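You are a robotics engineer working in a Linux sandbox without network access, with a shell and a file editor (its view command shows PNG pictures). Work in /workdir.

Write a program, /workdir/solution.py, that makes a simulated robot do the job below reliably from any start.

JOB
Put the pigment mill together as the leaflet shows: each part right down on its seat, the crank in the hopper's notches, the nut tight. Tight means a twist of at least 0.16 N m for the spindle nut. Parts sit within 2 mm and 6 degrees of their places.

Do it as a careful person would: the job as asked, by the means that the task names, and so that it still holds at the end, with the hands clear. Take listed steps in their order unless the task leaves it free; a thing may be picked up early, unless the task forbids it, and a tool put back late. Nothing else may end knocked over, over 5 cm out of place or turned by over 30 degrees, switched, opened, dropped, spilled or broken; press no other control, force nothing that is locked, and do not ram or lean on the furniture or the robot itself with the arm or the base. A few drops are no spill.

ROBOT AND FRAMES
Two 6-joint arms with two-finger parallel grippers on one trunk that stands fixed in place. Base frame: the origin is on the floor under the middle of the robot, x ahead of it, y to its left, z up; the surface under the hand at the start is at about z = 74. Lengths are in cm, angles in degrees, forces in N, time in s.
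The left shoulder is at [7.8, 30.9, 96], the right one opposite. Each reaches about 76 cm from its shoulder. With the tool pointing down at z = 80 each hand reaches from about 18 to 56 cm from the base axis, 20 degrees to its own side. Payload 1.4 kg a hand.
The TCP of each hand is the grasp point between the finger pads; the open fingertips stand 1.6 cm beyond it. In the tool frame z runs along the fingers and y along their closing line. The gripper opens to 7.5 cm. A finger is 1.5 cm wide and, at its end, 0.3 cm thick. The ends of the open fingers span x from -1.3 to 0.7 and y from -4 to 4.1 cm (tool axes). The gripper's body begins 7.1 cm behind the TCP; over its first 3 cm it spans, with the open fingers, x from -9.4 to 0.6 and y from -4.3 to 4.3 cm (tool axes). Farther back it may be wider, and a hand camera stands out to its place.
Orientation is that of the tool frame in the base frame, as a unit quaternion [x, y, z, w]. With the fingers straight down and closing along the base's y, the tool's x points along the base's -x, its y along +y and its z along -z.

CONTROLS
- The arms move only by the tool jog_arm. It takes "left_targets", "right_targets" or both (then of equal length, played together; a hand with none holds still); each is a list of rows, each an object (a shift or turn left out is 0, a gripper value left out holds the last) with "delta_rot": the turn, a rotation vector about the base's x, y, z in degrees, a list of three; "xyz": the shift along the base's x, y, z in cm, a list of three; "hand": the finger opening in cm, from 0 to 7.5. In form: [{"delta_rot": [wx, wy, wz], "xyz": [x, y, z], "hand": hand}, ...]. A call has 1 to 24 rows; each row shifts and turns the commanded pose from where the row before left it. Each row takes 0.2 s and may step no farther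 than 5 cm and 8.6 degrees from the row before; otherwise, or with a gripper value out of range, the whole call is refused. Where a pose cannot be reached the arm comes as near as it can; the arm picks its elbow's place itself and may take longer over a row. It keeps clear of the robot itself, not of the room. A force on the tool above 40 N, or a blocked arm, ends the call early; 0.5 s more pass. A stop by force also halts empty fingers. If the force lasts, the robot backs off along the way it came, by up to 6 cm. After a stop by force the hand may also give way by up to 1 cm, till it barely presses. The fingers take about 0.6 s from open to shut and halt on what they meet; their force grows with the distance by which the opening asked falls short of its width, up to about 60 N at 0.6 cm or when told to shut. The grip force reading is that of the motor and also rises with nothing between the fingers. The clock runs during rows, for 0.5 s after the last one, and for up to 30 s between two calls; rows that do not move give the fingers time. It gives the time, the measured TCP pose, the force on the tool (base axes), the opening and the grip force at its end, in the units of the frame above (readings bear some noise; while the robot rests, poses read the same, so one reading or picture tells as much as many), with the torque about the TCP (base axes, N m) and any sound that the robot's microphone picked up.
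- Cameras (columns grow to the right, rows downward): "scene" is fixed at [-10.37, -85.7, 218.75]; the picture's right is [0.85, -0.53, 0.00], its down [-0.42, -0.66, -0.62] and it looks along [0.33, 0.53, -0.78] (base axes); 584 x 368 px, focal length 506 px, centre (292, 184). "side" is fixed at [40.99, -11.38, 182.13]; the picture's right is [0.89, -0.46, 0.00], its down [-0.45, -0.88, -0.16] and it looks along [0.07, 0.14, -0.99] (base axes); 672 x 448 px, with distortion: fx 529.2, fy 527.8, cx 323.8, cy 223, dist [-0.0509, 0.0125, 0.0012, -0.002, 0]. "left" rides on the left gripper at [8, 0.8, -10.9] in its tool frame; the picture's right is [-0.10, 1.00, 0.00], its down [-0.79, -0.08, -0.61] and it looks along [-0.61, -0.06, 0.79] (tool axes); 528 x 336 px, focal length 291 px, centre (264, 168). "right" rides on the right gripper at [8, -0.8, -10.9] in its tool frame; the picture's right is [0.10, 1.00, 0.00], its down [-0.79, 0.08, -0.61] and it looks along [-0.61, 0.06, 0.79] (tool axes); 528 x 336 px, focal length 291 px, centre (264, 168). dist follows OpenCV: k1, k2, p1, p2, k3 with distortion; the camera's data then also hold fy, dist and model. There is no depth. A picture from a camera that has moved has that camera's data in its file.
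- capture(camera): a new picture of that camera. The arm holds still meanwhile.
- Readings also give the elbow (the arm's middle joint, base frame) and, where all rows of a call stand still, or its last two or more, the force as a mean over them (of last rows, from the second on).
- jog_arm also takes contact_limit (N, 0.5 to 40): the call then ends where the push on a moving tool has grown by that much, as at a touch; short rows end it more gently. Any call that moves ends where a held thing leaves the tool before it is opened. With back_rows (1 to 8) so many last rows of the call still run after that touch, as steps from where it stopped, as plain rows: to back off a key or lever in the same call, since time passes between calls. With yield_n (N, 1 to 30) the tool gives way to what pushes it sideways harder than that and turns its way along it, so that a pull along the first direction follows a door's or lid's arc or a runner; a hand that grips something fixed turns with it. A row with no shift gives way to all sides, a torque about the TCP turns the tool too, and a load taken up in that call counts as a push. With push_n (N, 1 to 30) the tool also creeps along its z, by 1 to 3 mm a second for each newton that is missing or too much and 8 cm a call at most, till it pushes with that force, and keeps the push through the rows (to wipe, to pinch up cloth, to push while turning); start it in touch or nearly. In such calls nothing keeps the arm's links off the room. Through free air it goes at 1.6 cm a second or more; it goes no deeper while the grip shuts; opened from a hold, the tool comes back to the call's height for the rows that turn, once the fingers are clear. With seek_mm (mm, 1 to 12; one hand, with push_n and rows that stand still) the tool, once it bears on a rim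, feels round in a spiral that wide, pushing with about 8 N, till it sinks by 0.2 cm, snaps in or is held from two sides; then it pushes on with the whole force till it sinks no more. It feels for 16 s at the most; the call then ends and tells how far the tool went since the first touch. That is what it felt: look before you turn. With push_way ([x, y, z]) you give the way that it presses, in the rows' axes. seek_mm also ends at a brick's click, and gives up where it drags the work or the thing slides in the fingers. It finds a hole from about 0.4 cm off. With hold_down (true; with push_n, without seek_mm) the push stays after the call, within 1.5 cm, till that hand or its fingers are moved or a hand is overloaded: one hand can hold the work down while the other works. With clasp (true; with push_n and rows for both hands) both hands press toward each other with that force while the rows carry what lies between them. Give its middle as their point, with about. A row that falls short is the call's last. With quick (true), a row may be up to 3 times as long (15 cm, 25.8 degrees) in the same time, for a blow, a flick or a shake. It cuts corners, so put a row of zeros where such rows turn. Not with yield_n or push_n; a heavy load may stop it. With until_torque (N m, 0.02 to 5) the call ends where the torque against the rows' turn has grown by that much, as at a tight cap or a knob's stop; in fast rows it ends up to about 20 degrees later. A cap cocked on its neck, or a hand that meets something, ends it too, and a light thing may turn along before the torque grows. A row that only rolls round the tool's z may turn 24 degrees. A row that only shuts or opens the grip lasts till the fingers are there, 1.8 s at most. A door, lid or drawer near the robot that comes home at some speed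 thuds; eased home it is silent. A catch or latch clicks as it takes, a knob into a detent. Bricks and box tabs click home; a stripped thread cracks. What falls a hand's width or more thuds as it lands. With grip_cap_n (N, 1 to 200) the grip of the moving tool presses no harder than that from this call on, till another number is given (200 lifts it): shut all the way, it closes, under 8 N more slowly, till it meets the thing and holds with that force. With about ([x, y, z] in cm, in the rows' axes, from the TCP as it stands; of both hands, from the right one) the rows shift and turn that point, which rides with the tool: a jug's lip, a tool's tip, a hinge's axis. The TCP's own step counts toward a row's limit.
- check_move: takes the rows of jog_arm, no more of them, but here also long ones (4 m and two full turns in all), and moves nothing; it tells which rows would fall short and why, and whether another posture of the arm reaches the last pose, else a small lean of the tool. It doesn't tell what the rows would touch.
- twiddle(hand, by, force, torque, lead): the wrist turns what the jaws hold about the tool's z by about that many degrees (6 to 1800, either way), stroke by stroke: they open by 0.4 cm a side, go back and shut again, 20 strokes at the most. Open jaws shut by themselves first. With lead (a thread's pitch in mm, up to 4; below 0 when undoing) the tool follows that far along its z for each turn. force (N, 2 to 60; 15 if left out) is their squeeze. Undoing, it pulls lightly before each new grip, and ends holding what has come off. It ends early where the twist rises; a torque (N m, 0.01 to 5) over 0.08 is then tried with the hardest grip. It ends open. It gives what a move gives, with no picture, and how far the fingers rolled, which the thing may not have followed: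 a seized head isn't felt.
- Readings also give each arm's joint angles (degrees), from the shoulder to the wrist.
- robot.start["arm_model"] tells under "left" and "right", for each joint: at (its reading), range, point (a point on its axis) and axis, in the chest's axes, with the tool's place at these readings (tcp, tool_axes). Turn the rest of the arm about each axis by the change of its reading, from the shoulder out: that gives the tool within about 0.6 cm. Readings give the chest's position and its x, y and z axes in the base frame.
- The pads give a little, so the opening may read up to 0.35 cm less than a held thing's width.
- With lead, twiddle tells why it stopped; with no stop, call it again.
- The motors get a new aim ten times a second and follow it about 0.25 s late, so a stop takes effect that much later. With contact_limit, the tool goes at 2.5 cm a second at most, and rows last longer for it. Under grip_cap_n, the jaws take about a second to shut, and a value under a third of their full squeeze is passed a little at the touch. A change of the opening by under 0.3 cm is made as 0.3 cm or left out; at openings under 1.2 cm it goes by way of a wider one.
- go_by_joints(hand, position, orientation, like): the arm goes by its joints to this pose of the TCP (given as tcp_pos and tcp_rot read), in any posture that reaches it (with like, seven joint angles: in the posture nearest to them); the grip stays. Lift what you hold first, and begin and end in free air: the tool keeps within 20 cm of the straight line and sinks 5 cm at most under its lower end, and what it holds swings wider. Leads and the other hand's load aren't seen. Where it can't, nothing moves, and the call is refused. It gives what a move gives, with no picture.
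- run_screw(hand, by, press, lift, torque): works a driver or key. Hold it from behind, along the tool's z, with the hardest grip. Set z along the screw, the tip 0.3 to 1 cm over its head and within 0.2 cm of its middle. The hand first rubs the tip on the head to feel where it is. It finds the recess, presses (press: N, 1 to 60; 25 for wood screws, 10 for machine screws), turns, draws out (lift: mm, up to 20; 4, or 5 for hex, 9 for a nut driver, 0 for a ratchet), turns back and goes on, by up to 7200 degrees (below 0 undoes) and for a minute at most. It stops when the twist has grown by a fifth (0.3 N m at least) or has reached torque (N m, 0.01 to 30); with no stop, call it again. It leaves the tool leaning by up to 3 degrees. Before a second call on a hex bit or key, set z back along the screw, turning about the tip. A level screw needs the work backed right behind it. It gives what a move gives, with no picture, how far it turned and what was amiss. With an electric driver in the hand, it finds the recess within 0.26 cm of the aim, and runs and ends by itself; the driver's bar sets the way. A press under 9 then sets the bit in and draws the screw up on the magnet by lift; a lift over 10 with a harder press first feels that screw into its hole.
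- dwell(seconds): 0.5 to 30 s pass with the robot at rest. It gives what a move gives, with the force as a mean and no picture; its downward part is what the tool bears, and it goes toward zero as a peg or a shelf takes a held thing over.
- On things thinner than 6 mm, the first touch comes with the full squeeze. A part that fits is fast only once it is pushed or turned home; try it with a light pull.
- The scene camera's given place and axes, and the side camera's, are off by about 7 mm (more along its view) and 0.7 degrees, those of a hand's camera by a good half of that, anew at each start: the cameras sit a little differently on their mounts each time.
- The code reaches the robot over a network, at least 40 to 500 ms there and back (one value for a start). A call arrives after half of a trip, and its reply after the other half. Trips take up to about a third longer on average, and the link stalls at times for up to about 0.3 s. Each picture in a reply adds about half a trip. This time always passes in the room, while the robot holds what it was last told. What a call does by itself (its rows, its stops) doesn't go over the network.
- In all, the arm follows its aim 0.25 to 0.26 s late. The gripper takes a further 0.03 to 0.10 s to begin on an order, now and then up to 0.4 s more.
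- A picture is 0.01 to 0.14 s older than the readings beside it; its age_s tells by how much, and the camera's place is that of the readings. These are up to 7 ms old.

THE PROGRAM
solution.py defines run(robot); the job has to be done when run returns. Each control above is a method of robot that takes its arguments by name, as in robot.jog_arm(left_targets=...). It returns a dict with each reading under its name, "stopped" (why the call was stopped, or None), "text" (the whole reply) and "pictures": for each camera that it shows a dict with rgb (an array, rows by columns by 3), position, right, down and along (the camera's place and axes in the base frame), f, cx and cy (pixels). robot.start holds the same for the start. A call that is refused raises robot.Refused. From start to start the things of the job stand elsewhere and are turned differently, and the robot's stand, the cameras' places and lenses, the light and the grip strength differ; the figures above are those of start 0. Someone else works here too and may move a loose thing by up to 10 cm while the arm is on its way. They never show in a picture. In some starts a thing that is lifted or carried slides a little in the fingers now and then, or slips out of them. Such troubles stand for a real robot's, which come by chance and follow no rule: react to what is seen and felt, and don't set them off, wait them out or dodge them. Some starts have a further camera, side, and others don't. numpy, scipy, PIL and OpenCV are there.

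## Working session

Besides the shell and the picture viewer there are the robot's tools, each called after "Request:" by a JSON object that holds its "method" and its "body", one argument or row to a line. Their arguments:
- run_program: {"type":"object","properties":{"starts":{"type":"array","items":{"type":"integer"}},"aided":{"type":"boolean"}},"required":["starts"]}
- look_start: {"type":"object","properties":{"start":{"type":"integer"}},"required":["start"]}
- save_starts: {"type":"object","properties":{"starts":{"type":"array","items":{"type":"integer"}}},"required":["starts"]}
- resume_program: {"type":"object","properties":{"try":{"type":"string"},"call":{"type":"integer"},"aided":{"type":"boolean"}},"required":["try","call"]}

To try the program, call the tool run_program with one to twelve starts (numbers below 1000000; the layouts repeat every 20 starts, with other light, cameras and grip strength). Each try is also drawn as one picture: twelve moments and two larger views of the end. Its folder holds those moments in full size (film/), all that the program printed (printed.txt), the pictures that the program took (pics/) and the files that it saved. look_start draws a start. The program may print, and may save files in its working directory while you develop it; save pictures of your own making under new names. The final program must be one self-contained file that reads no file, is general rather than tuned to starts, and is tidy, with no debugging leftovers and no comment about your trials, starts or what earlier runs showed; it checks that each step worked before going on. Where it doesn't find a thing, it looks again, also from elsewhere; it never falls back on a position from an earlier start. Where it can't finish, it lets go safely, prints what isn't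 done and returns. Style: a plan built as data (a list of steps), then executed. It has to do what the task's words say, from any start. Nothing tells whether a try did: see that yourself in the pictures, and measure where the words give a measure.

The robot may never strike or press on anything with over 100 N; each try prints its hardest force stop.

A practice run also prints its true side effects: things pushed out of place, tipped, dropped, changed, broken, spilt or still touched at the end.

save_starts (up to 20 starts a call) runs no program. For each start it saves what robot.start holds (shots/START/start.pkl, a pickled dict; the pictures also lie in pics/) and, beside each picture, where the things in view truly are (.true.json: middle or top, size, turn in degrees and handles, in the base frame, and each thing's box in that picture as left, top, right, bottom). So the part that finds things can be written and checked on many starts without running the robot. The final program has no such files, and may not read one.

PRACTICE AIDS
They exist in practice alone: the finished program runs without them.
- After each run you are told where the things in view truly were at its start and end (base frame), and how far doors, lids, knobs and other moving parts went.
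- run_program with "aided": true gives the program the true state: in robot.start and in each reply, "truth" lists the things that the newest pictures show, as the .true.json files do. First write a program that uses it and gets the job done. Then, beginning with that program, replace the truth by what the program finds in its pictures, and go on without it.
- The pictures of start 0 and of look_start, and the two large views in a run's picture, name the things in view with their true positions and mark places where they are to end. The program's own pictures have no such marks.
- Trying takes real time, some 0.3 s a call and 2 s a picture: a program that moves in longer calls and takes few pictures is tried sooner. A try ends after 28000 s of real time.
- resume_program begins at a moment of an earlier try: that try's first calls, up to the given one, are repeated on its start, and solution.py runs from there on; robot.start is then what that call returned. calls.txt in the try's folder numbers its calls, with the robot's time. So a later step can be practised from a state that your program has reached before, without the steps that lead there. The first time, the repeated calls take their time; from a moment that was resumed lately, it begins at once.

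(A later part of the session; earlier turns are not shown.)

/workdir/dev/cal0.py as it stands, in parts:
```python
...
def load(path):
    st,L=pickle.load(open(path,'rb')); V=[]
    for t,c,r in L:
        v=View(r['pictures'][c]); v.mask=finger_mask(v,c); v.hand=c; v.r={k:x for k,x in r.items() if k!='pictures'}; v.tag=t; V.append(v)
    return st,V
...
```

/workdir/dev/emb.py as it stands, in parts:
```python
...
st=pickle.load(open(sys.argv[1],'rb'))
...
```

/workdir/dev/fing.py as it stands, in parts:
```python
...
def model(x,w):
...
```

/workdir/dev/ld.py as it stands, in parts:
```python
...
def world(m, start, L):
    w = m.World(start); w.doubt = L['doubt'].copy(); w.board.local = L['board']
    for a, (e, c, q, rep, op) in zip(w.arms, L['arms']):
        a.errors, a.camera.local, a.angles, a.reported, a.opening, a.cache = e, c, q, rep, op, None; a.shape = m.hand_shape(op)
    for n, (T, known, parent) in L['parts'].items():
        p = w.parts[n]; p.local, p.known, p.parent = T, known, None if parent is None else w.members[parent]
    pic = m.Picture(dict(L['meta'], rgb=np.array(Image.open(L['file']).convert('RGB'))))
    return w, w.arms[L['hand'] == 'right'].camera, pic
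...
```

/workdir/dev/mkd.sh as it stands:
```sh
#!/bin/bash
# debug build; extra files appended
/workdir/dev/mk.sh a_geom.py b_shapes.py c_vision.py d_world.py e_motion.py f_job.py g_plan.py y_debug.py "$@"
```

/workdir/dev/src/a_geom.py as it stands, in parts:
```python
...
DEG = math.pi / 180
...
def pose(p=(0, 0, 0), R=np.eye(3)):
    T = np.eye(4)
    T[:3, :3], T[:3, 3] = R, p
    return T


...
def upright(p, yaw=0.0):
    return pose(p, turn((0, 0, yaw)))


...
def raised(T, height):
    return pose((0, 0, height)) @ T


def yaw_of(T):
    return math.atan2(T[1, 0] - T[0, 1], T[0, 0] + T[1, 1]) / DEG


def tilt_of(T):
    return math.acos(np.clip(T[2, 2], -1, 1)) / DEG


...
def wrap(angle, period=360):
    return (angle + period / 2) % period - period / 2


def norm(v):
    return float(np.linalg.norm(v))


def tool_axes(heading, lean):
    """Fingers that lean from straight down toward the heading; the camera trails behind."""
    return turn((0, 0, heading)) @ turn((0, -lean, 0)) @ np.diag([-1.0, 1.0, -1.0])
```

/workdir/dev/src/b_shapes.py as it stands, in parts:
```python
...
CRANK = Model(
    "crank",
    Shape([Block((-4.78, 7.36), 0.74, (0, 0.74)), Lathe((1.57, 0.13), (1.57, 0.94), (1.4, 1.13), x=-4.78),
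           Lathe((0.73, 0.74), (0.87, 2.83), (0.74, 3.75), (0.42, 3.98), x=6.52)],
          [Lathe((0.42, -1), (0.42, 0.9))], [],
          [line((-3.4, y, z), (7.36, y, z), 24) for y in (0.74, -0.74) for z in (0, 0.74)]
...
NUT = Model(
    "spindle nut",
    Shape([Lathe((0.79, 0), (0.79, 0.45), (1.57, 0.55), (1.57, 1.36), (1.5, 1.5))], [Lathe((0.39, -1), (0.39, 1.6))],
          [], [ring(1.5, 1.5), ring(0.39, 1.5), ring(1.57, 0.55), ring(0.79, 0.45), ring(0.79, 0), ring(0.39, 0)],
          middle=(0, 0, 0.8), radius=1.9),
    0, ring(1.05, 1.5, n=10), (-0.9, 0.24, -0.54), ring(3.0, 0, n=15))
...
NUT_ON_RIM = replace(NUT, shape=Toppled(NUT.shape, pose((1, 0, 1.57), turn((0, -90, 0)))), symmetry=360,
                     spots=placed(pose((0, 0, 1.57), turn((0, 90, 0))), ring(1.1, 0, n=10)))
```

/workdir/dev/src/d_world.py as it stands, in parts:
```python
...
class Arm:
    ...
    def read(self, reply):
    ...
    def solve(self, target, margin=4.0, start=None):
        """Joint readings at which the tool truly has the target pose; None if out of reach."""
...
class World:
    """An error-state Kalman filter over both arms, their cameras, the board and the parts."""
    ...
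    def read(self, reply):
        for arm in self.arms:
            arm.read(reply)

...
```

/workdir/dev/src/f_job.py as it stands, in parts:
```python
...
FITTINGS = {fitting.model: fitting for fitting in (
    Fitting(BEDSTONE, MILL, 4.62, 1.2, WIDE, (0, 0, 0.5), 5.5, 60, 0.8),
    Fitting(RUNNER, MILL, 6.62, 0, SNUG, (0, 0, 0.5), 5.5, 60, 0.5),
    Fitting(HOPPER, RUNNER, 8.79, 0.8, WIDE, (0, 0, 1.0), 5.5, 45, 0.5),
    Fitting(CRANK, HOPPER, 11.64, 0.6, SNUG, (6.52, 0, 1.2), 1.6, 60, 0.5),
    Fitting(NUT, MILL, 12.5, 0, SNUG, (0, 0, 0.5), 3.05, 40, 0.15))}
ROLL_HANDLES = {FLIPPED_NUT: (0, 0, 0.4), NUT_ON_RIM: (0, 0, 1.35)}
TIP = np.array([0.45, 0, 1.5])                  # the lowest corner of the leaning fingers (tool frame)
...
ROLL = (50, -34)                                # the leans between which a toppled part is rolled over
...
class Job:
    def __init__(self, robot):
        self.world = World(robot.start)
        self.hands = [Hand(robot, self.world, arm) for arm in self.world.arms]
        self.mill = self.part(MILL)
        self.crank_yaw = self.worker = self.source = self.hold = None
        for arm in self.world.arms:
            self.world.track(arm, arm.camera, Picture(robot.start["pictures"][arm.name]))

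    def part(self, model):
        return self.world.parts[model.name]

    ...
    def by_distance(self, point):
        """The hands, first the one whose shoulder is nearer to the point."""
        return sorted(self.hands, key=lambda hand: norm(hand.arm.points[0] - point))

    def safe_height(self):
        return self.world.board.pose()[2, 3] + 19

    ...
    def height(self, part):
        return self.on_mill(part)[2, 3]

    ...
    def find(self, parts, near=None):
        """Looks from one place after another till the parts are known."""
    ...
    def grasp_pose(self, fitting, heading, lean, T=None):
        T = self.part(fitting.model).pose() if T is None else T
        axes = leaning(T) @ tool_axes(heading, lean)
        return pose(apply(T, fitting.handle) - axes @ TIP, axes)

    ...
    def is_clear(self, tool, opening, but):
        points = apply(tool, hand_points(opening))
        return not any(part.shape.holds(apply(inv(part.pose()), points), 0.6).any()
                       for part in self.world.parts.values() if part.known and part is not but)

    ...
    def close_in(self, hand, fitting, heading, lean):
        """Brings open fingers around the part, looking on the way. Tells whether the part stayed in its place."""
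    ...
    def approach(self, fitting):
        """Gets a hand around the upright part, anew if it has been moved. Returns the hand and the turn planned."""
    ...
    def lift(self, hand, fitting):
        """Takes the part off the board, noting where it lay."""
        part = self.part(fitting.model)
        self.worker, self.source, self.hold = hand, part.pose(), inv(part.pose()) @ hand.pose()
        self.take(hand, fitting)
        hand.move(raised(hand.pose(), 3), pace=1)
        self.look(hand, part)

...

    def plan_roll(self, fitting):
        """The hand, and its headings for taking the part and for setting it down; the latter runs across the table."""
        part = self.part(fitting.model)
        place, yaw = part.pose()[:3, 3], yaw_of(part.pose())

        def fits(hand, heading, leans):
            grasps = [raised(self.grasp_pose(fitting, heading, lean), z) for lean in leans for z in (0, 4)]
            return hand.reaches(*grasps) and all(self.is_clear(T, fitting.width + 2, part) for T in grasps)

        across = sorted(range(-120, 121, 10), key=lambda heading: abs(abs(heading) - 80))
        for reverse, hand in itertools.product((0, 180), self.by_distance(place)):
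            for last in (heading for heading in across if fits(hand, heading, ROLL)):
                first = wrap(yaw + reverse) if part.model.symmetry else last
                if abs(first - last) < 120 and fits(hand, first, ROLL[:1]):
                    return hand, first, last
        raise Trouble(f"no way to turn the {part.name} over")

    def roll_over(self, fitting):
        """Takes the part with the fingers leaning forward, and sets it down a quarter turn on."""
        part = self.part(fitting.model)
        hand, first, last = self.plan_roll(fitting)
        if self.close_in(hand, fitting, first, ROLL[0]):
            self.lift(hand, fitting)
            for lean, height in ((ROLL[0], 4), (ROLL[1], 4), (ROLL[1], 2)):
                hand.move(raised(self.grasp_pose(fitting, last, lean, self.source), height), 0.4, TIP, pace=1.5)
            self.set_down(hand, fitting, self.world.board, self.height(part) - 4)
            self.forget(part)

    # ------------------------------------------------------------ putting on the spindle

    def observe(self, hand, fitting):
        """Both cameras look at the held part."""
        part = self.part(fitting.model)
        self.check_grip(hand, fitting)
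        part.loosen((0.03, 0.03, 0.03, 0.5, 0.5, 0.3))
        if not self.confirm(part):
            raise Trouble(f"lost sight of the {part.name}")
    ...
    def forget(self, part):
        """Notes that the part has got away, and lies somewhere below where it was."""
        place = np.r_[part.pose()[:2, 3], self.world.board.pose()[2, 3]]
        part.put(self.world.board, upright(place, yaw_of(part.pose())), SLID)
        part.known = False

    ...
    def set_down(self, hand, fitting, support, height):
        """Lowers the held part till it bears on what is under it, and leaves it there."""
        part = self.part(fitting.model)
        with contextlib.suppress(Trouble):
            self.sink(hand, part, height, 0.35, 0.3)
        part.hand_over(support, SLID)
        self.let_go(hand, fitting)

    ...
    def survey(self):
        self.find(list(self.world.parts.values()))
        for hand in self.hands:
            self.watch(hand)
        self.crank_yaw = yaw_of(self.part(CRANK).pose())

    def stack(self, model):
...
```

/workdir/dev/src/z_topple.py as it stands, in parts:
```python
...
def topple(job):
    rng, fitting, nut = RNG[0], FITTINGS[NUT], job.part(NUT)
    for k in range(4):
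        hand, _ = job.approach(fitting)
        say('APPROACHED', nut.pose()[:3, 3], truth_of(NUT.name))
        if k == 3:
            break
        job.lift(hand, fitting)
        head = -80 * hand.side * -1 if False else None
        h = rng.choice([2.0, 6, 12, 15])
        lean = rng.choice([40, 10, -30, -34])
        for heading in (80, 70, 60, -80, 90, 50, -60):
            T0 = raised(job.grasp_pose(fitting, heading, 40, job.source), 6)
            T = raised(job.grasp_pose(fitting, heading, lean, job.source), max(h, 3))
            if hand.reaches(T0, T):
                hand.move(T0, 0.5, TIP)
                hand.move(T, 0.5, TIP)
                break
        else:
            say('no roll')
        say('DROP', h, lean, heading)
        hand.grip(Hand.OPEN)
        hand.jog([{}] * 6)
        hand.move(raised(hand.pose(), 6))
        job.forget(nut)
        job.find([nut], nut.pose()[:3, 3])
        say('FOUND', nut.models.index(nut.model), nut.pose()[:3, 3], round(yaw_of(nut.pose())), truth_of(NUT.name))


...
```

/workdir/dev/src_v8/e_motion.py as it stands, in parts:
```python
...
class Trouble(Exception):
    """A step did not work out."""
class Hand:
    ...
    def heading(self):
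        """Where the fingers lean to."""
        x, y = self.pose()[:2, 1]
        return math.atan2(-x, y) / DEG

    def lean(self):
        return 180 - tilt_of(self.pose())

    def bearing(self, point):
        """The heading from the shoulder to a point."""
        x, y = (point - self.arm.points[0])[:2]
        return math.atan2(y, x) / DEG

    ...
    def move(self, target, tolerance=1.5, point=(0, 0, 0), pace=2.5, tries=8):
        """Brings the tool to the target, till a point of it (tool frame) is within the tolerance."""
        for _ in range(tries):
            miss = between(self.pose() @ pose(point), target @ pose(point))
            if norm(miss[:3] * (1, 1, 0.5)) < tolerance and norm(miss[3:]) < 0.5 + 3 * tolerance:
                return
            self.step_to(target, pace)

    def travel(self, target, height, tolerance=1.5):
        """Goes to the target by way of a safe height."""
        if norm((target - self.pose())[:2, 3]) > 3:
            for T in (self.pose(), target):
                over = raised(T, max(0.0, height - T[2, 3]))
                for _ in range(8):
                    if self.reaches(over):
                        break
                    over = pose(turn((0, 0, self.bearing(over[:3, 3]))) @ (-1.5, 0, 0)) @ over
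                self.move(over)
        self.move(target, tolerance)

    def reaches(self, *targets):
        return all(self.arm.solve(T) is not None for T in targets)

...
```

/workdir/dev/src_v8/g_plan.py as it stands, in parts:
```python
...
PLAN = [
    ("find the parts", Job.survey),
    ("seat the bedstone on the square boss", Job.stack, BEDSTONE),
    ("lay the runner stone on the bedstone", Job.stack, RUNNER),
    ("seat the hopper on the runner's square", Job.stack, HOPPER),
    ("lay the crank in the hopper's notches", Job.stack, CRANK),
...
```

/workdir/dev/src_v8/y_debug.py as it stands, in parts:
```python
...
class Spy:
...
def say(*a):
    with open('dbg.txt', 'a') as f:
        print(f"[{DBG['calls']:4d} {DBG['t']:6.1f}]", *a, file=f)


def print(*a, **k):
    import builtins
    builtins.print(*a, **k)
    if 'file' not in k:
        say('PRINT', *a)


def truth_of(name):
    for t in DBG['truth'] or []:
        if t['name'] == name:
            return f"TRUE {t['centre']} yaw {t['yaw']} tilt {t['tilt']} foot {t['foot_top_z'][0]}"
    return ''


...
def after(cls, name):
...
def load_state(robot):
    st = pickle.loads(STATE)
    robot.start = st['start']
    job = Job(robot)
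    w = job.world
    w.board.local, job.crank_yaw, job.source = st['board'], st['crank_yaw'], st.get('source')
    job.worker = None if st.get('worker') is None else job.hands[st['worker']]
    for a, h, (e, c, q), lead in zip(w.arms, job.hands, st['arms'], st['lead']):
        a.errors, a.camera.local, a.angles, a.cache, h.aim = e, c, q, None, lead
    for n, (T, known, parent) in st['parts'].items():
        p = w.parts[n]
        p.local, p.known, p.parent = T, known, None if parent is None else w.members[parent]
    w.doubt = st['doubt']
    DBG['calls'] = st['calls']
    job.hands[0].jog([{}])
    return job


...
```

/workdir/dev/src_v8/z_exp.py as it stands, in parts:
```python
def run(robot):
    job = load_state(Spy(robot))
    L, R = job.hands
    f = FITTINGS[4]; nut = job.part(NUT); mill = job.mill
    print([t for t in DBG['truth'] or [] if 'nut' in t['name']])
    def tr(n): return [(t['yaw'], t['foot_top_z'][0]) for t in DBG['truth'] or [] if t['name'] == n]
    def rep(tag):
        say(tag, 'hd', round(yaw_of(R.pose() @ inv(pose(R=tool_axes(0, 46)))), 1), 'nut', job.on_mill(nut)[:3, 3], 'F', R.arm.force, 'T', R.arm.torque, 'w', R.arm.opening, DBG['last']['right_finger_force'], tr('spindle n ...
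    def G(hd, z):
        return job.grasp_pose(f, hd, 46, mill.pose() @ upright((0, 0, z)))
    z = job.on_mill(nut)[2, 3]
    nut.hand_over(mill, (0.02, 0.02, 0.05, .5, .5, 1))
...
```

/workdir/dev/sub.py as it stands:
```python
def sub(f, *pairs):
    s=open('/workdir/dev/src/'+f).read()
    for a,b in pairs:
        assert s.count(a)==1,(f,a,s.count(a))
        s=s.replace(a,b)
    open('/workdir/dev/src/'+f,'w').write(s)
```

Request:
{"method": "run_program", "body": {
  "starts": [69,70,71,72],
  "aided": true
}}

```text
start 69: the program ran to its end; ended at 167 s after 121 calls; force stops 0; side effects: none; picture: runs/024_start69/film.png
truly, at the start (base frame, cm): bedstone middle [52.0, 15.0, 76.3], turned -70.0 degrees; runner stone middle [52.0, -18.5, 76.8], turned -55.0 degrees; copper hopper middle [52.8, 25.5, 77.0], turned -30.0 degrees; crank middle [59.8, -29.0, 78.1], turned -90.0 degrees; spindle nut middle [51.4, -29.0, 76.0], turned -90.0 degrees
truly, at the end (base frame, cm): bedstone middle [52.0, 15.0, 76.3], turned -70.0 degrees; runner stone middle [52.0, -18.5, 76.8], turned -55.0 degrees; copper hopper middle [52.8, 25.5, 77.0], turned -30.0 degrees; crank middle [59.8, -29.0, 78.1], turned -90.0 degrees; spindle nut middle [55.8, -29.7, 76.0], turned 35.0 degrees; mill base middle [54.4, -2.0, 82.3], turned -90.0 degrees; kit board middle [57.8, -2.0, 75.0], turned -90.0 degrees
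Stopped: the right hand cannot reach [ 54.9 -29.7  93.9]. Not done: topple.

start 70: the program ran to its end; ended at 91 s after 51 calls; force stops 0; side effects: none; picture: runs/024_start70/film.png
truly, at the start (base frame, cm): bedstone middle [52.0, 15.0, 76.3], turned -70.0 degrees; runner stone middle [52.0, -18.5, 76.8], turned -55.0 degrees; copper hopper middle [52.8, 25.5, 77.0], turned -30.0 degrees; crank middle [59.8, -29.0, 78.1], turned -90.0 degrees; spindle nut middle [51.4, -29.0, 76.0], turned -90.0 degrees
truly, at the end (base frame, cm): bedstone middle [52.0, 15.0, 76.3], turned -70.0 degrees; runner stone middle [52.0, -18.5, 76.8], turned -55.0 degrees; copper hopper middle [52.8, 25.5, 77.0], turned -30.0 degrees; crank middle [59.8, -29.0, 78.1], turned -90.0 degrees; spindle nut middle [51.3, -30.4, 76.0], turned -27.0 degrees; mill base middle [54.4, -2.0, 82.3], turned -90.0 degrees; kit board middle [57.8, -2.0, 75.0], turned -90.0 degrees
Stopped: the right hand cannot reach [ 51.4 -28.1  87.2]. Not done: topple.

start 71: the program ran to its end; ended at 83 s after 56 calls; force stops 0; side effects: none; picture: runs/024_start71/film.png
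truly, at the start (base frame, cm): bedstone middle [52.0, 15.0, 76.3], turned -70.0 degrees; runner stone middle [52.0, -18.5, 76.8], turned -55.0 degrees; copper hopper middle [52.8, 25.5, 77.0], turned -30.0 degrees; crank middle [59.8, -29.0, 78.1], turned -90.0 degrees; spindle nut middle [51.4, -29.0, 76.0], turned -90.0 degrees
truly, at the end (base frame, cm): bedstone middle [52.0, 15.0, 76.3], turned -70.0 degrees; runner stone middle [52.0, -18.5, 76.8], turned -55.0 degrees; copper hopper middle [52.8, 25.5, 77.0], turned -30.0 degrees; crank middle [59.8, -29.0, 78.1], turned -90.0 degrees; spindle nut middle [51.4, -30.4, 76.0], turned -23.0 degrees; mill base middle [54.4, -2.0, 82.3], turned -90.0 degrees; kit board middle [57.8, -2.0, 75.0], turned -90.0 degrees
Stopped: the right hand cannot reach [ 50.4 -28.8  88.6]. Not done: topple.

start 72: the program ran to its end; ended at 87 s after 55 calls; force stops 0; side effects: none; picture: runs/024_start72/film.png
truly, at the start (base frame, cm): bedstone middle [52.0, 15.0, 76.3], turned -70.0 degrees; runner stone middle [52.0, -18.5, 76.8], turned -55.0 degrees; copper hopper middle [52.8, 25.5, 77.0], turned -30.0 degrees; crank middle [59.8, -29.0, 78.1], turned -90.0 degrees; spindle nut middle [51.4, -29.0, 76.0], turned -90.0 degrees; mill base middle [54.4, -2.0, 82.3], turned -90.0 degrees; kit board middle [57.8, -2.0, 75.0], turned -90.0 degrees
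truly, at the end (base frame, cm): bedstone middle [52.0, 15.0, 76.3], turned -70.0 degrees; runner stone middle [52.0, -18.5, 76.8], turned -55.0 degrees; copper hopper middle [52.8, 25.5, 77.0], turned -30.0 degrees; crank middle [59.8, -29.0, 78.1], turned -90.0 degrees; spindle nut middle [50.0, -28.4, 76.9], turned -6.0 degrees; mill base middle [54.4, -2.0, 82.3], turned -90.0 degrees; kit board middle [57.8, -2.0, 75.0], turned -90.0 degrees
Stopped: the right hand cannot reach [ 51.2 -28.6  84. ]. Not done: topple.
```

```bash
cd /workdir/runs; for s in 69 70 71 72; do echo == $s; cut -c1-230 024_start$s/dbg.txt | tail -n +7; done
```

```text
== 69
[  16   34.1] 4 left watch Y:mill 2 mill 0.79 runn 0.74 cran 0.66 spin 0.67
[  22   42.7] 5 right approach mill 0.70 runn 0.72 cran 0.79 Y:spin -0 spin 0.66
[  28   48.5] 6 right approach mill 0.63 runn 0.69 cran 0.76 spin 0.68
[  32   52.1] 7 right approach mill 0.65 runn 0.68 cran 0.75 spin 0.60
[  36   56.3] APPROACHED [ 51.37 -28.69  75.41] TRUE [51.4, -29.0, 76.0] yaw -90.0 tilt 0 foot 75.3
[  41   60.9] 8 right lift mill 0.66 runn 0.71 cran 0.77 spin 0.70
[  43   65.0] DROP 6.0 40 80
[  51   75.6] 9 right find mill 0.72 runn 0.78 cran 0.80 S:spin 0.73@[ 50.9 -28.5  75.4] y65 t0
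[  51   75.6] FOUND 0 [ 50.92 -28.54  75.39] 65 TRUE [51.1, -28.8, 76.0] yaw -26.0 tilt 0 foot 75.3
[  51   75.6] PLAN spindle nut right [17.19 40.   10.  ] TRUE [51.1, -28.8, 76.0] yaw -26.0 tilt 0 foot 75.3
[  52   75.6] 10 left watch Y:mill 1 mill 0.79 runn 0.73 cran 0.68 spin 0.67
[  58   86.4] 11 right approach mill 0.71 runn 0.74 cran 0.78 Y:spin 65 spin 0.07! S:spin 0.72@[ 55.9 -29.4  75.4] y65 t0
[  58   86.4] PLAN spindle nut right [17.2 40.  10. ] TRUE [56.1, -29.7, 76.0] yaw -29.0 tilt 0 foot 75.3
[  59   86.4] 12 left watch Y:mill 1 mill 0.77 runn 0.68 cran 0.65 spin 0.60
[  66   99.2] 13 right approach mill 0.75 runn 0.77 cran 0.79 Y:spin 65 spin 0.69
[  72  104.6] 14 right approach mill 0.44 runn 0.76 cran 0.76 spin 0.64
[  76  108.1] 15 right approach runn 0.76 cran 0.72 spin 0.70
[  77  109.7] APPROACHED [ 55.79 -29.38  75.36] TRUE [56.1, -29.7, 76.0] yaw -29.0 tilt 0 foot 75.3
[  81  113.5] 16 right lift mill 0.56 runn 0.70 cran 0.77 spin 0.69
[  81  113.5] no roll
[  81  113.5] DROP 15.0 10 -60
[  89  123.1] 17 right find mill 0.72 runn 0.79 cran 0.82 S:spin 0.68@[ 55.7 -29.3  75.3] y65 t0
[  89  123.1] FOUND 0 [ 55.74 -29.31  75.29] 65 TRUE [56.1, -29.6, 76.0] yaw -29.0 tilt 0 foot 75.3
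[  89  123.1] PLAN spindle nut right [17.09 40.   10.  ] TRUE [56.1, -29.6, 76.0] yaw -29.0 tilt 0 foot 75.3
[  90  123.1] 18 left watch Y:mill 0 mill 0.72/0.78 runn 0.73 cran 0.66 spin 0.58
[  96  133.4] 19 right approach mill 0.71 runn 0.77 cran 0.78 Y:spin 65 spin 0.66
[ 100  137.3] 20 right approach mill 0.53 runn 0.77 cran 0.76 spin 0.65
[ 103  139.9] 21 right approach runn 0.74 cran 0.68 spin 0.67
[ 104  141.3] APPROACHED [ 55.65 -29.31  75.29] TRUE [56.1, -29.6, 76.0] yaw -29.0 tilt 0 foot 75.3
[ 109  145.9] 22 right lift mill 0.45 runn 0.73 cran 0.74 spin 0.72
[ 112  151.3] DROP 15.0 40 80
[ 113  152.9]    SOUND heard: thud
[ 114  154.7] PRINT Stopped: the right hand cannot reach [ 54.9 -29.7  93.9]. Not done: topple.
== 70
[  17   36.1] 4 left watch Y:mill 2 mill 0.65 runn 0.67 cran 0.55 spin 0.50
[  23   46.4] 5 right approach mill 0.71 runn 0.77 cran 0.76 Y:spin -0 spin 0.64
[  29   52.9] 6 right approach mill 0.72 runn 0.76 cran 0.78 spin 0.68
[  33   57.2] 7 right approach mill 0.67 runn 0.73 cran 0.73 spin 0.66
[  34   59.1] APPROACHED [ 51.51 -29.01  75.3 ] TRUE [51.4, -29.0, 76.0] yaw -90.0 tilt 0 foot 75.3
[  38   63.4] 8 right lift mill 0.72 runn 0.79 cran 0.74 spin 0.62
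[  42   72.3] DROP 6.0 -30 80
[  44   76.3] PRINT Stopped: the right hand cannot reach [ 51.4 -28.1  87.2]. Not done: topple.
== 71
[  15   31.7] 4 left watch Y:mill 1 mill 0.63 runn 0.61 cran 0.47 spin 0.43
[  21   40.4] 5 right approach mill 0.67 runn 0.71 cran 0.75 Y:spin 0 spin 0.68
[  27   45.6] 6 right approach mill 0.57/0.64 runn 0.59 cran 0.68 spin 0.65
[  31   48.8] 7 right approach mill 0.60 runn 0.64 cran 0.65 spin 0.67
[  39   56.0] APPROACHED [ 50.81 -29.52  75.  ] TRUE [51.4, -29.0, 76.0] yaw -90.0 tilt 0 foot 75.3
[  44   60.3] 8 right lift mill 0.60/0.68 runn 0.64 cran 0.72 spin 0.66
[  47   67.5] DROP 6.0 -30 80
[  49   70.5] PRINT Stopped: the right hand cannot reach [ 50.4 -28.8  88.6]. Not done: topple.
== 72
[  16   31.9] 4 left watch Y:mill 1 mill 0.80 runn 0.77 cran 0.69 spin 0.65
[  22   41.4] 5 right approach mill 0.72 runn 0.74 cran 0.80 Y:spin -0 spin 0.67
[  28   47.3] 6 right approach mill 0.66 runn 0.76 cran 0.76 spin 0.67
[  33   52.0] 7 right approach mill 0.68 runn 0.72 cran 0.71 spin 0.70
[  38   57.1] APPROACHED [ 51.48 -29.22  75.2 ] TRUE [51.4, -29.0, 76.0] yaw -90.0 tilt 0 foot 75.3
[  43   61.9] 8 right lift mill 0.69 runn 0.76 cran 0.74 spin 0.64
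[  46   69.8] DROP 2.0 -34 80
[  48   73.2] PRINT Stopped: the right hand cannot reach [ 51.2 -28.6  84. ]. Not done: topple.
```

```bash
cd /workdir/dev; grep -n "lean()" src/[a-g]_*.py; python3 - <<'E'
from sub import sub
sub('e_motion.py',("""    def lean(self):
        return 180 - tilt_of(self.pose())
""","""    def lean(self):
        \"\"\"How far they lean there; below 0 they lean back.\"\"\"
        return math.atan2(self.pose()[2, 0], -self.pose()[2, 2]) / DEG
"""),("""            for T in (self.pose(), target):
                over""","""            start = pose(self.pose()[:3, 3], tool_axes(self.heading(), 10)) if self.lean() < 0 else self.pose()
            for T in (start, target):
                over"""))
E
cd /workdir/dev/src; python3 - <<'E'
exec(open('a_geom.py').read())
for l in (40,-30):
    T=pose(R=tool_axes(50,l)); print(math.atan2(T[2,0],-T[2,2])/DEG)
E
```

```text
src/f_job.py:598:                lean = np.clip(self.worker.lean(), 40, 46)
-40.0
29.999999999999996
```

```bash
cd /workdir/dev; python3 - <<'E'
from sub import sub
sub('e_motion.py',("math.atan2(self.pose()[2, 0], -self.pose()[2, 2])","math.atan2(-self.pose()[2, 0], -self.pose()[2, 2])"))
sub('z_topple.py',("""        hand.move(raised(hand.pose(), 6))
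""","""        with contextlib.suppress(Trouble):
            hand.move(hand.pose() @ pose((0, 0, -4)))
"""),("h = rng.choice([2.0, 6, 12, 15])","h = rng.choice([2.0, 5, 9, 12])"),("lean = rng.choice([40, 10, -30, -34])","lean = rng.choice([0, -20, -30, -34])"),
("""        for heading in (80, 70, 60, -80, 90, 50, -60):
""","""        for h, heading in itertools.product((h, h - 2, h - 4, 3), (80, 70, 60, -80, 90, 50, -60)):
"""))
E
./mkd.sh z_topple.py
```

```text
1904 solution.py
```

Request:
{"method": "run_program", "body": {
  "starts": [69,70,71,72],
  "aided": true
}}

```text
start 69: the program ran to its end; ended at 189 s after 144 calls; force stops 0; side effects: none; picture: runs/025_start69/film.png
truly, at the start (base frame, cm): bedstone middle [52.0, 15.0, 76.3], turned -70.0 degrees; runner stone middle [52.0, -18.5, 76.8], turned -55.0 degrees; copper hopper middle [52.8, 25.5, 77.0], turned -30.0 degrees; crank middle [59.8, -29.0, 78.1], turned -90.0 degrees; spindle nut middle [51.4, -29.0, 76.0], turned -90.0 degrees
truly, at the end (base frame, cm): bedstone middle [52.0, 15.0, 76.3], turned -70.0 degrees; runner stone middle [52.0, -18.5, 76.8], turned -55.0 degrees; copper hopper middle [52.8, 25.5, 77.0], turned -30.0 degrees; crank middle [59.8, -29.0, 78.1], turned -90.0 degrees; spindle nut middle [51.1, -36.4, 76.0], turned 109.0 degrees; mill base middle [54.4, -2.0, 82.3], turned -90.0 degrees; kit board middle [57.8, -2.0, 75.0], turned -90.0 degrees
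The mill is put together.

start 70: the program ran to its end; ended at 233 s after 157 calls; force stops 0; side effects: none; picture: runs/025_start70/film.png
truly, at the start (base frame, cm): bedstone middle [52.0, 15.0, 76.3], turned -70.0 degrees; runner stone middle [52.0, -18.5, 76.8], turned -55.0 degrees; copper hopper middle [52.8, 25.5, 77.0], turned -30.0 degrees; crank middle [59.8, -29.0, 78.1], turned -90.0 degrees; spindle nut middle [51.4, -29.0, 76.0], turned -90.0 degrees
truly, at the end (base frame, cm): bedstone middle [52.0, 15.0, 76.3], turned -70.0 degrees; runner stone middle [52.0, -18.5, 76.8], turned -55.0 degrees; copper hopper middle [52.8, 25.5, 77.0], turned -30.0 degrees; crank middle [59.8, -29.0, 78.1], turned -90.0 degrees; spindle nut middle [51.8, -34.0, 76.0], turned 113.0 degrees; mill base middle [54.4, -2.0, 82.3], turned -90.0 degrees; kit board middle [57.8, -2.0, 75.0], turned -90.0 degrees
The mill is put together.

start 71: the program ran to its end; ended at 207 s after 166 calls; force stops 0; side effects: none; picture: runs/025_start71/film.png
truly, at the start (base frame, cm): bedstone middle [52.0, 15.0, 76.3], turned -70.0 degrees; runner stone middle [52.0, -18.5, 76.8], turned -55.0 degrees; copper hopper middle [52.8, 25.5, 77.0], turned -30.0 degrees; crank middle [59.8, -29.0, 78.1], turned -90.0 degrees; spindle nut middle [51.4, -29.0, 76.0], turned -90.0 degrees
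truly, at the end (base frame, cm): bedstone middle [52.0, 15.0, 76.3], turned -70.0 degrees; runner stone middle [52.0, -18.5, 76.8], turned -55.0 degrees; copper hopper middle [52.8, 25.5, 77.0], turned -30.0 degrees; crank middle [59.8, -29.0, 78.1], turned -90.0 degrees; spindle nut middle [53.7, -34.5, 76.0], turned 118.0 degrees; mill base middle [54.4, -2.0, 82.3], turned -90.0 degrees; kit board middle [57.8, -2.0, 75.0], turned -90.0 degrees
The mill is put together.

start 72: the program ran to its end; ended at 193 s after 135 calls; force stops 0; side effects: none; picture: runs/025_start72/film.png
truly, at the start (base frame, cm): bedstone middle [52.0, 15.0, 76.3], turned -70.0 degrees; runner stone middle [52.0, -18.5, 76.8], turned -55.0 degrees; copper hopper middle [52.8, 25.5, 77.0], turned -30.0 degrees; crank middle [59.8, -29.0, 78.1], turned -90.0 degrees; spindle nut middle [51.4, -29.0, 76.0], turned -90.0 degrees; mill base middle [54.4, -2.0, 82.3], turned -90.0 degrees; kit board middle [57.8, -2.0, 75.0], turned -90.0 degrees
truly, at the end (base frame, cm): bedstone middle [52.0, 15.0, 76.3], turned -70.0 degrees; runner stone middle [52.0, -18.5, 76.8], turned -55.0 degrees; copper hopper middle [52.8, 25.5, 77.0], turned -30.0 degrees; crank middle [59.8, -29.0, 78.1], turned -90.0 degrees; spindle nut middle [52.4, -33.7, 76.0], turned -178.0 degrees; mill base middle [54.4, -2.0, 82.3], turned -90.0 degrees; kit board middle [57.8, -2.0, 75.0], turned -90.0 degrees
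The mill is put together.
```

```bash
cd /workdir/runs; for s in 69 70 71 72; do echo == $s; grep -E "DROP|FOUND|ROLL|APPROACHED|S:spin|no roll|STOPPED|PRINT" 025_start$s/dbg.txt | cut -c1-230 | tail -n +2; done
```

```text
== 69
[  10   21.6] 1 right find beds 0.87 runn 0.74 copp 0.65 S:mill 0.71@[54.5 -2.2 74.1] y3 t0 S:cran 0.80@[ 61.2 -28.4  75. ] y-87 t0 S:spin 0.73@[ 52.9 -29.4  74.1] y-0 t0
[  41   59.2] APPROACHED [ 51.35 -28.84  75.42] TRUE [51.4, -29.0, 76.0] yaw -90.0 tilt 0 foot 75.3
[  49   69.8] DROP 5.0 0 80
[  57   80.4] 9 right find mill 0.72 runn 0.81 cran 0.82 S:spin 0.72@[ 51.  -30.7  75.4] y62 t0
[  57   80.4] FOUND 0 [ 51.   -30.65  75.39] 62 TRUE [51.1, -30.8, 76.0] yaw -30.0 tilt 0 foot 75.3
[  75  100.0] APPROACHED [ 50.91 -30.71  75.27] TRUE [51.1, -30.8, 76.0] yaw -30.0 tilt 0 foot 75.3
[  82  110.7] DROP 12.0 -20 80
[  89  120.8] 15 right find mill 0.71 runn 0.82 cran 0.84 S:spin 0.72@[ 50.8 -32.4  75.2] y135 t0
[  89  120.8] FOUND 0 [ 50.84 -32.38  75.24] 135 TRUE [51.1, -32.4, 76.0] yaw 36.0 tilt 0 foot 75.3
[ 106  139.7] APPROACHED [ 50.81 -32.37  75.26] TRUE [51.1, -32.4, 76.0] yaw 36.0 tilt 0 foot 75.3
[ 114  150.4] DROP 12.0 0 80
[ 122  160.8] 21 right find mill 0.70 runn 0.80 cran 0.82 S:spin 0.75@[ 50.8 -36.3  75.2] y-154 t0
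[ 122  160.8] FOUND 0 [ 50.77 -36.3   75.24] -154 TRUE [51.1, -36.4, 76.0] yaw 109.0 tilt 0 foot 75.3
[ 139  179.5] APPROACHED [ 50.69 -36.26  75.28] TRUE [51.1, -36.4, 76.0] yaw 109.0 tilt 0 foot 75.3
[ 139  179.5] PRINT The mill is put together.
== 70
[  10   21.7] 1 right find mill 0.78 beds 0.87 runn 0.81 S:copp 0.60@[51.5 24.2 73.9] y-24 t0 S:cran 0.81@[ 61.6 -29.1  74.8] y-87 t0 S:spin 0.64@[ 53.4 -30.1  73.9] y-0 t0
[  44   68.3] APPROACHED [ 51.48 -29.55  75.35] TRUE [51.4, -29.0, 76.0] yaw -90.0 tilt 0 foot 75.3
[  52   82.1] DROP 5.0 -30 80
[  59   93.7] 9 right find mill 0.74 runn 0.82 cran 0.82 S:spin 0.76@[ 51.5 -31.7  75.3] y68 t0
[  59   93.7] FOUND 0 [ 51.47 -31.75  75.35] 68 TRUE [51.4, -31.2, 76.0] yaw -21.0 tilt 0 foot 75.3
[  78  118.1] APPROACHED [ 51.37 -31.77  75.34] TRUE [51.4, -31.2, 76.0] yaw -21.0 tilt 0 foot 75.3
[  86  131.5] DROP 5.0 -20 80
[  94  143.6] 15 right find mill 0.75 runn 0.85 cran 0.83 S:spin 0.75@[ 51.6 -33.2  75.3] y141 t0
[  94  143.6] FOUND 0 [ 51.6  -33.22  75.31] 141 TRUE [51.6, -32.7, 76.0] yaw 36.0 tilt 0 foot 75.3
[ 118  173.6] APPROACHED [ 51.51 -33.25  75.28] TRUE [51.6, -32.7, 76.0] yaw 36.0 tilt 0 foot 75.3
[ 127  187.7] DROP 2.0 -20 80
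[ 135  200.3] 21 right find mill 0.74 runn 0.81 cran 0.84 S:spin 0.76@[ 51.7 -34.6  75.3] y-142 t0
[ 135  200.3] FOUND 0 [ 51.68 -34.59  75.27] -142 TRUE [51.8, -34.0, 76.0] yaw 113.0 tilt 0 foot 75.3
[ 152  222.3] APPROACHED [ 51.66 -34.57  75.29] TRUE [51.8, -34.0, 76.0] yaw 113.0 tilt 0 foot 75.3
[ 152  222.3] PRINT The mill is put together.
== 71
[  10   20.7] 1 right find mill 0.58/0.64 beds 0.83 runn 0.67 S:copp 0.66@[52.2 26.4 73.1] y-20 t0 S:cran 0.77@[ 62.8 -27.1  73.9] y-86 t0 S:spin 0.74@[ 54.4 -28.2  73. ] y0 t0
[  55   69.6] APPROACHED [ 51.93 -28.2   74.85] TRUE [51.4, -29.0, 76.0] yaw -90.0 tilt 0 foot 75.3
[  63   81.1] DROP 5.0 -30 80
[  70   91.0] 12 right find mill 0.67 runn 0.75 cran 0.77 S:spin 0.74@[ 53.1 -30.2  74.9] y60 t0
[  70   91.0] FOUND 0 [ 53.14 -30.16  74.91] 60 TRUE [52.7, -30.9, 76.0] yaw -28.0 tilt 0 foot 75.3
[  88  110.7] APPROACHED [ 52.95 -30.18  74.93] TRUE [52.7, -30.9, 76.0] yaw -28.0 tilt 0 foot 75.3
[  96  122.0] DROP 5.0 -20 80
[ 106  134.2] 18 right find mill 0.66 runn 0.78 cran 0.79 S:spin 0.72@[ 53.2 -32.3  74.9] y133 t0
[ 106  134.2] FOUND 0 [ 53.2  -32.3   74.91] 133 TRUE [53.0, -33.0, 76.0] yaw 42.0 tilt 0 foot 75.3
[ 125  154.5] APPROACHED [ 53.04 -32.31  74.89] TRUE [53.0, -33.0, 76.0] yaw 42.0 tilt 0 foot 75.3
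[ 134  166.8] DROP 2.0 -20 80
[ 142  177.6] 24 right find mill 0.64 runn 0.75 cran 0.78 S:spin 0.72@[ 53.8 -33.8  74.9] y-157 t0
[ 142  177.6] FOUND 0 [ 53.81 -33.81  74.88] -157 TRUE [53.7, -34.5, 76.0] yaw 118.0 tilt 0 foot 75.3
[ 161  197.7] APPROACHED [ 53.69 -33.8   74.89] TRUE [53.7, -34.5, 76.0] yaw 118.0 tilt 0 foot 75.3
[ 161  197.7] PRINT The mill is put together.
== 72
[   8   17.4] 1 right find mill 0.71 beds 0.88 runn 0.78 copp 0.66 S:cran 0.77@[ 60.4 -28.4  75.9] y-89 t0 S:spin 0.65@[ 52.2 -29.1  75. ] y0 t0
[  33   51.0] APPROACHED [ 51.59 -28.89  75.15] TRUE [51.4, -29.0, 76.0] yaw -90.0 tilt 0 foot 75.3
[  40   62.9] DROP 2.0 -34 80
[  47   73.7] 9 right find mill 0.76 runn 0.80 cran 0.85 S:spin 0.75@[ 52.8 -30.6  75.1] y66 t0
[  47   73.7] FOUND 0 [ 52.8  -30.57  75.11] 66 TRUE [52.6, -30.7, 76.0] yaw 28.0 tilt 0 foot 75.3
[  64   94.5] APPROACHED [ 52.71 -30.66  75.15] TRUE [52.6, -30.7, 76.0] yaw 28.0 tilt 0 foot 75.3
[  73  107.9] DROP 9.0 -20 80
[  80  118.1] 15 right find mill 0.74 runn 0.83 cran 0.85 S:spin 0.76@[ 52.6 -32.3  75.1] y141 t0
[  80  118.1] FOUND 0 [ 52.58 -32.3   75.1 ] 141 TRUE [52.4, -32.3, 76.0] yaw 101.0 tilt 0 foot 75.3
[  95  137.1] APPROACHED [ 52.5  -32.32  75.09] TRUE [52.4, -32.3, 76.0] yaw 101.0 tilt 0 foot 75.3
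[ 103  149.6] DROP 12.0 -20 90
[ 111  161.1] 21 right find mill 0.73 runn 0.83 cran 0.85 S:spin 0.77@[ 52.5 -33.7  75.1] y-137 t0
[ 111  161.1] FOUND 0 [ 52.54 -33.7   75.09] -137 TRUE [52.4, -33.7, 76.0] yaw -178.0 tilt 0 foot 75.3
[ 130  183.1] APPROACHED [ 52.5  -33.76  75.11] TRUE [52.4, -33.7, 76.0] yaw -178.0 tilt 0 foot 75.3
[ 130  183.1] PRINT The mill is put together.
```

```bash
cd /workdir/dev; cat > src/z_topple.py <<'E'

RNG = [None]


def found(job):
    nut = job.part(NUT)
    job.find([nut], nut.pose()[:3, 3])
    say('FOUND', nut.models.index(nut.model), nut.pose()[:3, 3], round(yaw_of(nut.pose())), truth_of(NUT.name))


def topple(job):
    rng, fitting, nut = RNG[0], FITTINGS[NUT], job.part(NUT)
    for k in range(2):
        job.roll_over(fitting)
        found(job)
        if nut.model is NUT_ON_RIM:
            f = replace(fitting, model=nut.model, handle=ROLL_HANDLES[nut.model])
            plain = Job.plan_roll
            def rev(job, f):
                loc = nut.local
                nut.local = loc @ upright((0, 0, 0), 180)
                try:
                    return plain(job, f)
                finally:
                    nut.local = loc
            Job.plan_roll = rev
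            job.roll_over(f)
            Job.plan_roll = plain
            found(job)
        hand, _ = job.approach(fitting)
        say('APPROACHED', nut.pose()[:3, 3], truth_of(NUT.name))
        hand.move(raised(hand.pose(), 7))


@after(Job, 'roll_over')
def _(job, r, fitting):
    say('ROLLED', truth_of(NUT.name))


@after(Job, 'plan_roll')
def _(job, r, fitting):
    say('PLANROLL', r[0].name, r[1:], job.part(NUT).models.index(job.part(NUT).model), truth_of(NUT.name))


PLAN[:] = [PLAN[0], ('topple', topple)]
dbg_run = run


def run(robot):
    RNG[0] = np.random.default_rng(int(abs(sum(robot.start['left_tcp_pos'])) * 100))
    dbg_run(robot)
E
./mkd.sh z_topple.py
```

```text
1904 solution.py
```

Request:
{"method": "run_program", "body": {
  "starts": [73,74,75],
  "aided": true
}}

```text
start 73: the program ran to its end; ended at 45 s after 21 calls; force stops 0; side effects: none; picture: runs/026_start73/film.png
truly, at the start (base frame, cm): bedstone middle [52.0, 15.0, 76.3], turned -70.0 degrees; runner stone middle [52.0, -18.5, 76.8], turned -55.0 degrees; copper hopper middle [52.8, 25.5, 77.0], turned -30.0 degrees; crank middle [59.8, -29.0, 78.1], turned -90.0 degrees; spindle nut middle [51.4, -29.0, 76.0], turned -90.0 degrees; mill base middle [54.4, -2.0, 82.3], turned -90.0 degrees; kit board middle [57.8, -2.0, 75.0], turned -90.0 degrees
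truly, at the end (base frame, cm): bedstone middle [52.0, 15.0, 76.3], turned -70.0 degrees; runner stone middle [52.0, -18.5, 76.8], turned -55.0 degrees; copper hopper middle [52.8, 25.5, 77.0], turned -30.0 degrees; crank middle [59.8, -29.0, 78.1], turned -90.0 degrees; spindle nut middle [51.4, -29.0, 76.0], turned -90.0 degrees; mill base middle [54.4, -2.0, 82.3], turned -90.0 degrees; kit board middle [57.8, -2.0, 75.0], turned -90.0 degrees
Stopped: no way to turn the spindle nut over. Not done: topple.

start 74: the program ran to its end; ended at 41 s after 20 calls; force stops 0; side effects: none; picture: runs/026_start74/film.png
truly, at the start (base frame, cm): bedstone middle [52.0, 15.0, 76.3], turned -70.0 degrees; runner stone middle [52.0, -18.5, 76.8], turned -55.0 degrees; copper hopper middle [52.8, 25.5, 77.0], turned -30.0 degrees; crank middle [59.8, -29.0, 78.1], turned -90.0 degrees; spindle nut middle [51.4, -29.0, 76.0], turned -90.0 degrees
truly, at the end (base frame, cm): bedstone middle [52.0, 15.0, 76.3], turned -70.0 degrees; runner stone middle [52.0, -18.5, 76.8], turned -55.0 degrees; copper hopper middle [52.8, 25.5, 77.0], turned -30.0 degrees; crank middle [59.8, -29.0, 78.1], turned -90.0 degrees; spindle nut middle [51.4, -29.0, 76.0], turned -90.0 degrees; mill base middle [54.4, -2.0, 82.3], turned -90.0 degrees; kit board middle [57.8, -2.0, 75.0], turned -90.0 degrees
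Stopped: no way to turn the spindle nut over. Not done: topple.

start 75: the program ran to its end; ended at 42 s after 20 calls; force stops 0; side effects: none; picture: runs/026_start75/film.png
truly, at the start (base frame, cm): bedstone middle [52.0, 15.0, 76.3], turned -70.0 degrees; runner stone middle [52.0, -18.5, 76.8], turned -55.0 degrees; copper hopper middle [52.8, 25.5, 77.0], turned -30.0 degrees; crank middle [59.8, -29.0, 78.1], turned -90.0 degrees; spindle nut middle [51.4, -29.0, 76.0], turned -90.0 degrees
truly, at the end (base frame, cm): bedstone middle [52.0, 15.0, 76.3], turned -70.0 degrees; runner stone middle [52.0, -18.5, 76.8], turned -55.0 degrees; copper hopper middle [52.8, 25.5, 77.0], turned -30.0 degrees; crank middle [59.8, -29.0, 78.1], turned -90.0 degrees; spindle nut middle [51.4, -29.0, 76.0], turned -90.0 degrees; mill base middle [54.4, -2.0, 82.3], turned -90.0 degrees; kit board middle [57.8, -2.0, 75.0], turned -90.0 degrees
Stopped: no way to turn the spindle nut over. Not done: topple.
```

```bash
cd /workdir/dev; export OMP_NUM_THREADS=1 OPENBLAS_NUM_THREADS=1; cat > /tmp/t.py <<'E'
import pickle,sys
src=''.join(open('/workdir/dev/src/'+f).read() for f in 'a_geom.py b_shapes.py c_vision.py d_world.py e_motion.py f_job.py g_plan.py'.split())
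exec(src)
start,LOG=pickle.load(open('/workdir/runs/026_start73/log.pkl','rb'))
w=World(start)
for arm,spots in ((w.arms[1],[(51.4,-29),(52,-18.5),(59.8,-29)]),(w.arms[0],[(52,15),(52.8,25.5)])):
  for sp in spots:
    for lean in (-25,-30,-34):
      out=[]
      for hd in range(-130,131,10):
        ok=[]
        for z,back in ((1.5,0),(4.4,0),(2.3,5.5)):
            R=tool_axes(hd,lean); T=pose(np.r_[sp,75.3+z]-R@TIP,R)@pose((0,0,-back))
            ok.append(arm.solve(T) is not None)
        R=tool_axes(hd,50); T=pose(np.r_[sp,75.3+4.4]-R@TIP,R); ok.append(arm.solve(T) is not None)
        if any(ok[:3]): out.append(f"{hd}:{''.join('1' if o else '0' for o in ok)}")
      print(arm.name,sp,lean,' '.join(out))
E
python3 /tmp/t.py
```

```text
right (51.4, -29) -25 -120:1110 -110:1110 -100:1110 -90:1111 -80:1111 -70:1001 70:1001 80:1101 90:1111 100:1110 110:1110 120:1110 130:0010
right (51.4, -29) -30 -120:1110 -110:1110 -100:1110 -90:1111 -80:1101 80:1101 90:1111 100:1110 110:1110 120:1110 130:0010
right (51.4, -29) -34 -120:1110 -110:1110 -100:1110 -90:1111 -80:1101 80:1001 90:1111 100:1110 110:1110 120:1110 130:0010
right (52, -18.5) -25 -110:1110 -100:1110 -90:1110 -80:1110 -70:1101 100:1111 110:1110 120:1110 130:1110
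right (52, -18.5) -30 -110:1110 -100:1110 -90:1110 -80:1110 -70:1101 100:1101 110:1110 120:1110 130:1110
right (52, -18.5) -34 -110:1110 -100:1110 -90:1110 -80:1110 -70:1101 100:1101 110:1110 120:1110 130:1110
right (59.8, -29) -25 -120:1110 -110:1110 -100:1100 100:1000 110:1110 120:1110
right (59.8, -29) -30 -120:1110 -110:1110 -100:1100 110:1110 120:1110
right (59.8, -29) -34 -120:1110 -110:1110 -100:1100 110:1110 120:1110
left (52, 15) -25 -130:1110 -120:1110 -110:1110 -100:1101 70:1111 80:1110 90:1110 100:1110
left (52, 15) -30 -130:1110 -120:1110 -110:1110 70:1101 80:1110 90:1110 100:1110 110:0010
left (52, 15) -34 -130:1110 -120:1110 -110:1110 70:1101 80:1110 90:1110 100:1110 110:0010
left (52.8, 25.5) -25 -130:1110 -120:1110 -110:1110 -100:1110 -90:1111 70:1001 80:1111 90:1110 100:1110 110:1110 120:1110
left (52.8, 25.5) -30 -130:1110 -120:1110 -110:1110 -100:1110 -90:1101 80:1101 90:1110 100:1110 110:1110 120:1110
left (52.8, 25.5) -34 -130:1110 -120:1110 -110:1110 -100:1110 -90:1101 80:1101 90:1110 100:1110 110:1110 120:1110
```

```bash
cd /workdir/dev; python3 - <<'E'
import re
s=open('src/f_job.py').read()
a=s.index("    def plan_roll(self, fitting):"); b=s.index("    # ------------------------------------------------------------ putting on the spindle")
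new='''    def plan_roll(self, fitting):
        """The hand and its heading for taking the part, and the tool's path to a free place for setting it down."""
        part = self.part(fitting.model)
        place, level = part.pose()[:3, 3], self.world.board.pose()[2, 3]

        def fits(hand, *path):
            return hand.reaches(*path) and all(self.is_clear(T, fitting.width + 2, part) for T in path)

        for hand in self.by_distance(place):
            headings = hand.bearing(place) + np.array(sorted(range(-75, 76, 15), key=abs))
            if part.model.symmetry:
                headings = yaw_of(part.pose()) + np.array([0, 180])
            grasps = {heading: self.grasp_pose(fitting, heading, ROLL[0]) for heading in headings}
            headings = [heading for heading, T in grasps.items() if fits(hand, T, raised(T, 3), raised(T, 7))]
            spots = sorted((np.r_[T[:2, 3], level] for T in self.kit.values()), key=lambda spot: norm(spot - place))
            for spot, across in itertools.product(spots, (100, -100, 110, -110, 90, -90)) if headings else ():
                path = [self.grasp_pose(fitting, heading, lean, upright(spot + (0, 0, height))) for heading, lean, height
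                        in ((hand.bearing(spot), 15, 12), (across, 0, 6), (across, ROLL[1], 2), (across, ROLL[1], 0))]
                if fits(hand, *path, path[2] @ pose((0, 0, -5.5))):
                    return hand, wrap(headings[0]), path[:3]
        raise Trouble(f"no way to turn the {part.name} over")

    def roll_over(self, fitting):
        """Takes the part with the fingers leaning forward, and sets it down a quarter turn on."""
        part = self.part(fitting.model)
        hand, heading, path = self.plan_roll(fitting)
        if self.close_in(hand, fitting, heading, ROLL[0]):
            self.lift(hand, fitting)
            hand.travel(path[0], self.safe_height())
            for target in path[1:]:
                hand.move(target, 0.4, TIP)
            self.set_down(hand, fitting, self.world.board, self.height(part) - 4)
            self.forget(part)

'''
s=s[:a]+new+s[b:]
s=s.replace("self.crank_yaw = self.worker = self.source = self.hold = None","self.kit = self.crank_yaw = self.worker = self.source = self.hold = None")
s=s.replace("""        self.crank_yaw = yaw_of(self.part(CRANK).pose())
""","""        self.kit = {model: self.part(model).pose() for model in FITTINGS}
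        self.crank_yaw = yaw_of(self.kit[CRANK])
""")
open('src/f_job.py','w').write(s)
from sub import sub
sub('y_debug.py',("    w.doubt = st['doubt']\n","    w.doubt = st['doubt']\n    job.kit = {m: upright((x, y, 75.3)) for m, (x, y) in zip(FITTINGS, ((52, 15), (52, -18.5), (52.8, 25.5), (59.8, -29), (51.4, -29)))}\n"))
sub('z_topple.py',("r[0].name, r[1:]","r[0].name, r[1], r[2][2][:3, 3]"),("""PLAN[:] = [PLAN[0], ('topple', topple)]
dbg_run = run
""",""),("""    RNG[0] = np.random.default_rng(int(abs(sum(robot.start['left_tcp_pos'])) * 100))
    dbg_run(robot)
""","""    job = load_state(Spy(robot))
    topple(job)
"""))
E
awk 'length>120{print FILENAME": "FNR}' src/[a-g]_*.py; grep SAVED ../runs/023_start121/dbg.txt ../runs/023_start123/dbg.txt; python3 emb.py ../runs/023_start121/state_4.pkl; ./mkd.sh y_state.py z_topple.py
```

```text
src/f_job.py: 287
../runs/023_start121/dbg.txt:[  14   34.5] SAVED 0
../runs/023_start121/dbg.txt:[  96  107.4] SAVED 1
../runs/023_start121/dbg.txt:[ 163  170.2] SAVED 2
../runs/023_start121/dbg.txt:[ 230  234.2] SAVED 3
../runs/023_start121/dbg.txt:[ 301  304.2] SAVED 4
../runs/023_start121/dbg.txt:[ 435  448.2] SAVED 5
../runs/023_start121/dbg.txt:[ 468  485.6] SAVED 6
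../runs/023_start123/dbg.txt:[  15   30.9] SAVED 0
../runs/023_start123/dbg.txt:[  89  100.2] SAVED 1
../runs/023_start123/dbg.txt:[ 152  163.3] SAVED 2
../runs/023_start123/dbg.txt:[ 221  232.9] SAVED 3
../runs/023_start123/dbg.txt:[ 290  299.7] SAVED 4
../runs/023_start123/dbg.txt:[ 600  772.1] SAVED 5
../runs/023_start123/dbg.txt:[ 636  816.1] SAVED 6
../runs/023_start123/dbg.txt:[ 710  933.9] SAVED 7
../runs/023_start123/dbg.txt:[ 713  934.7] SAVED 8
1912 solution.py
```

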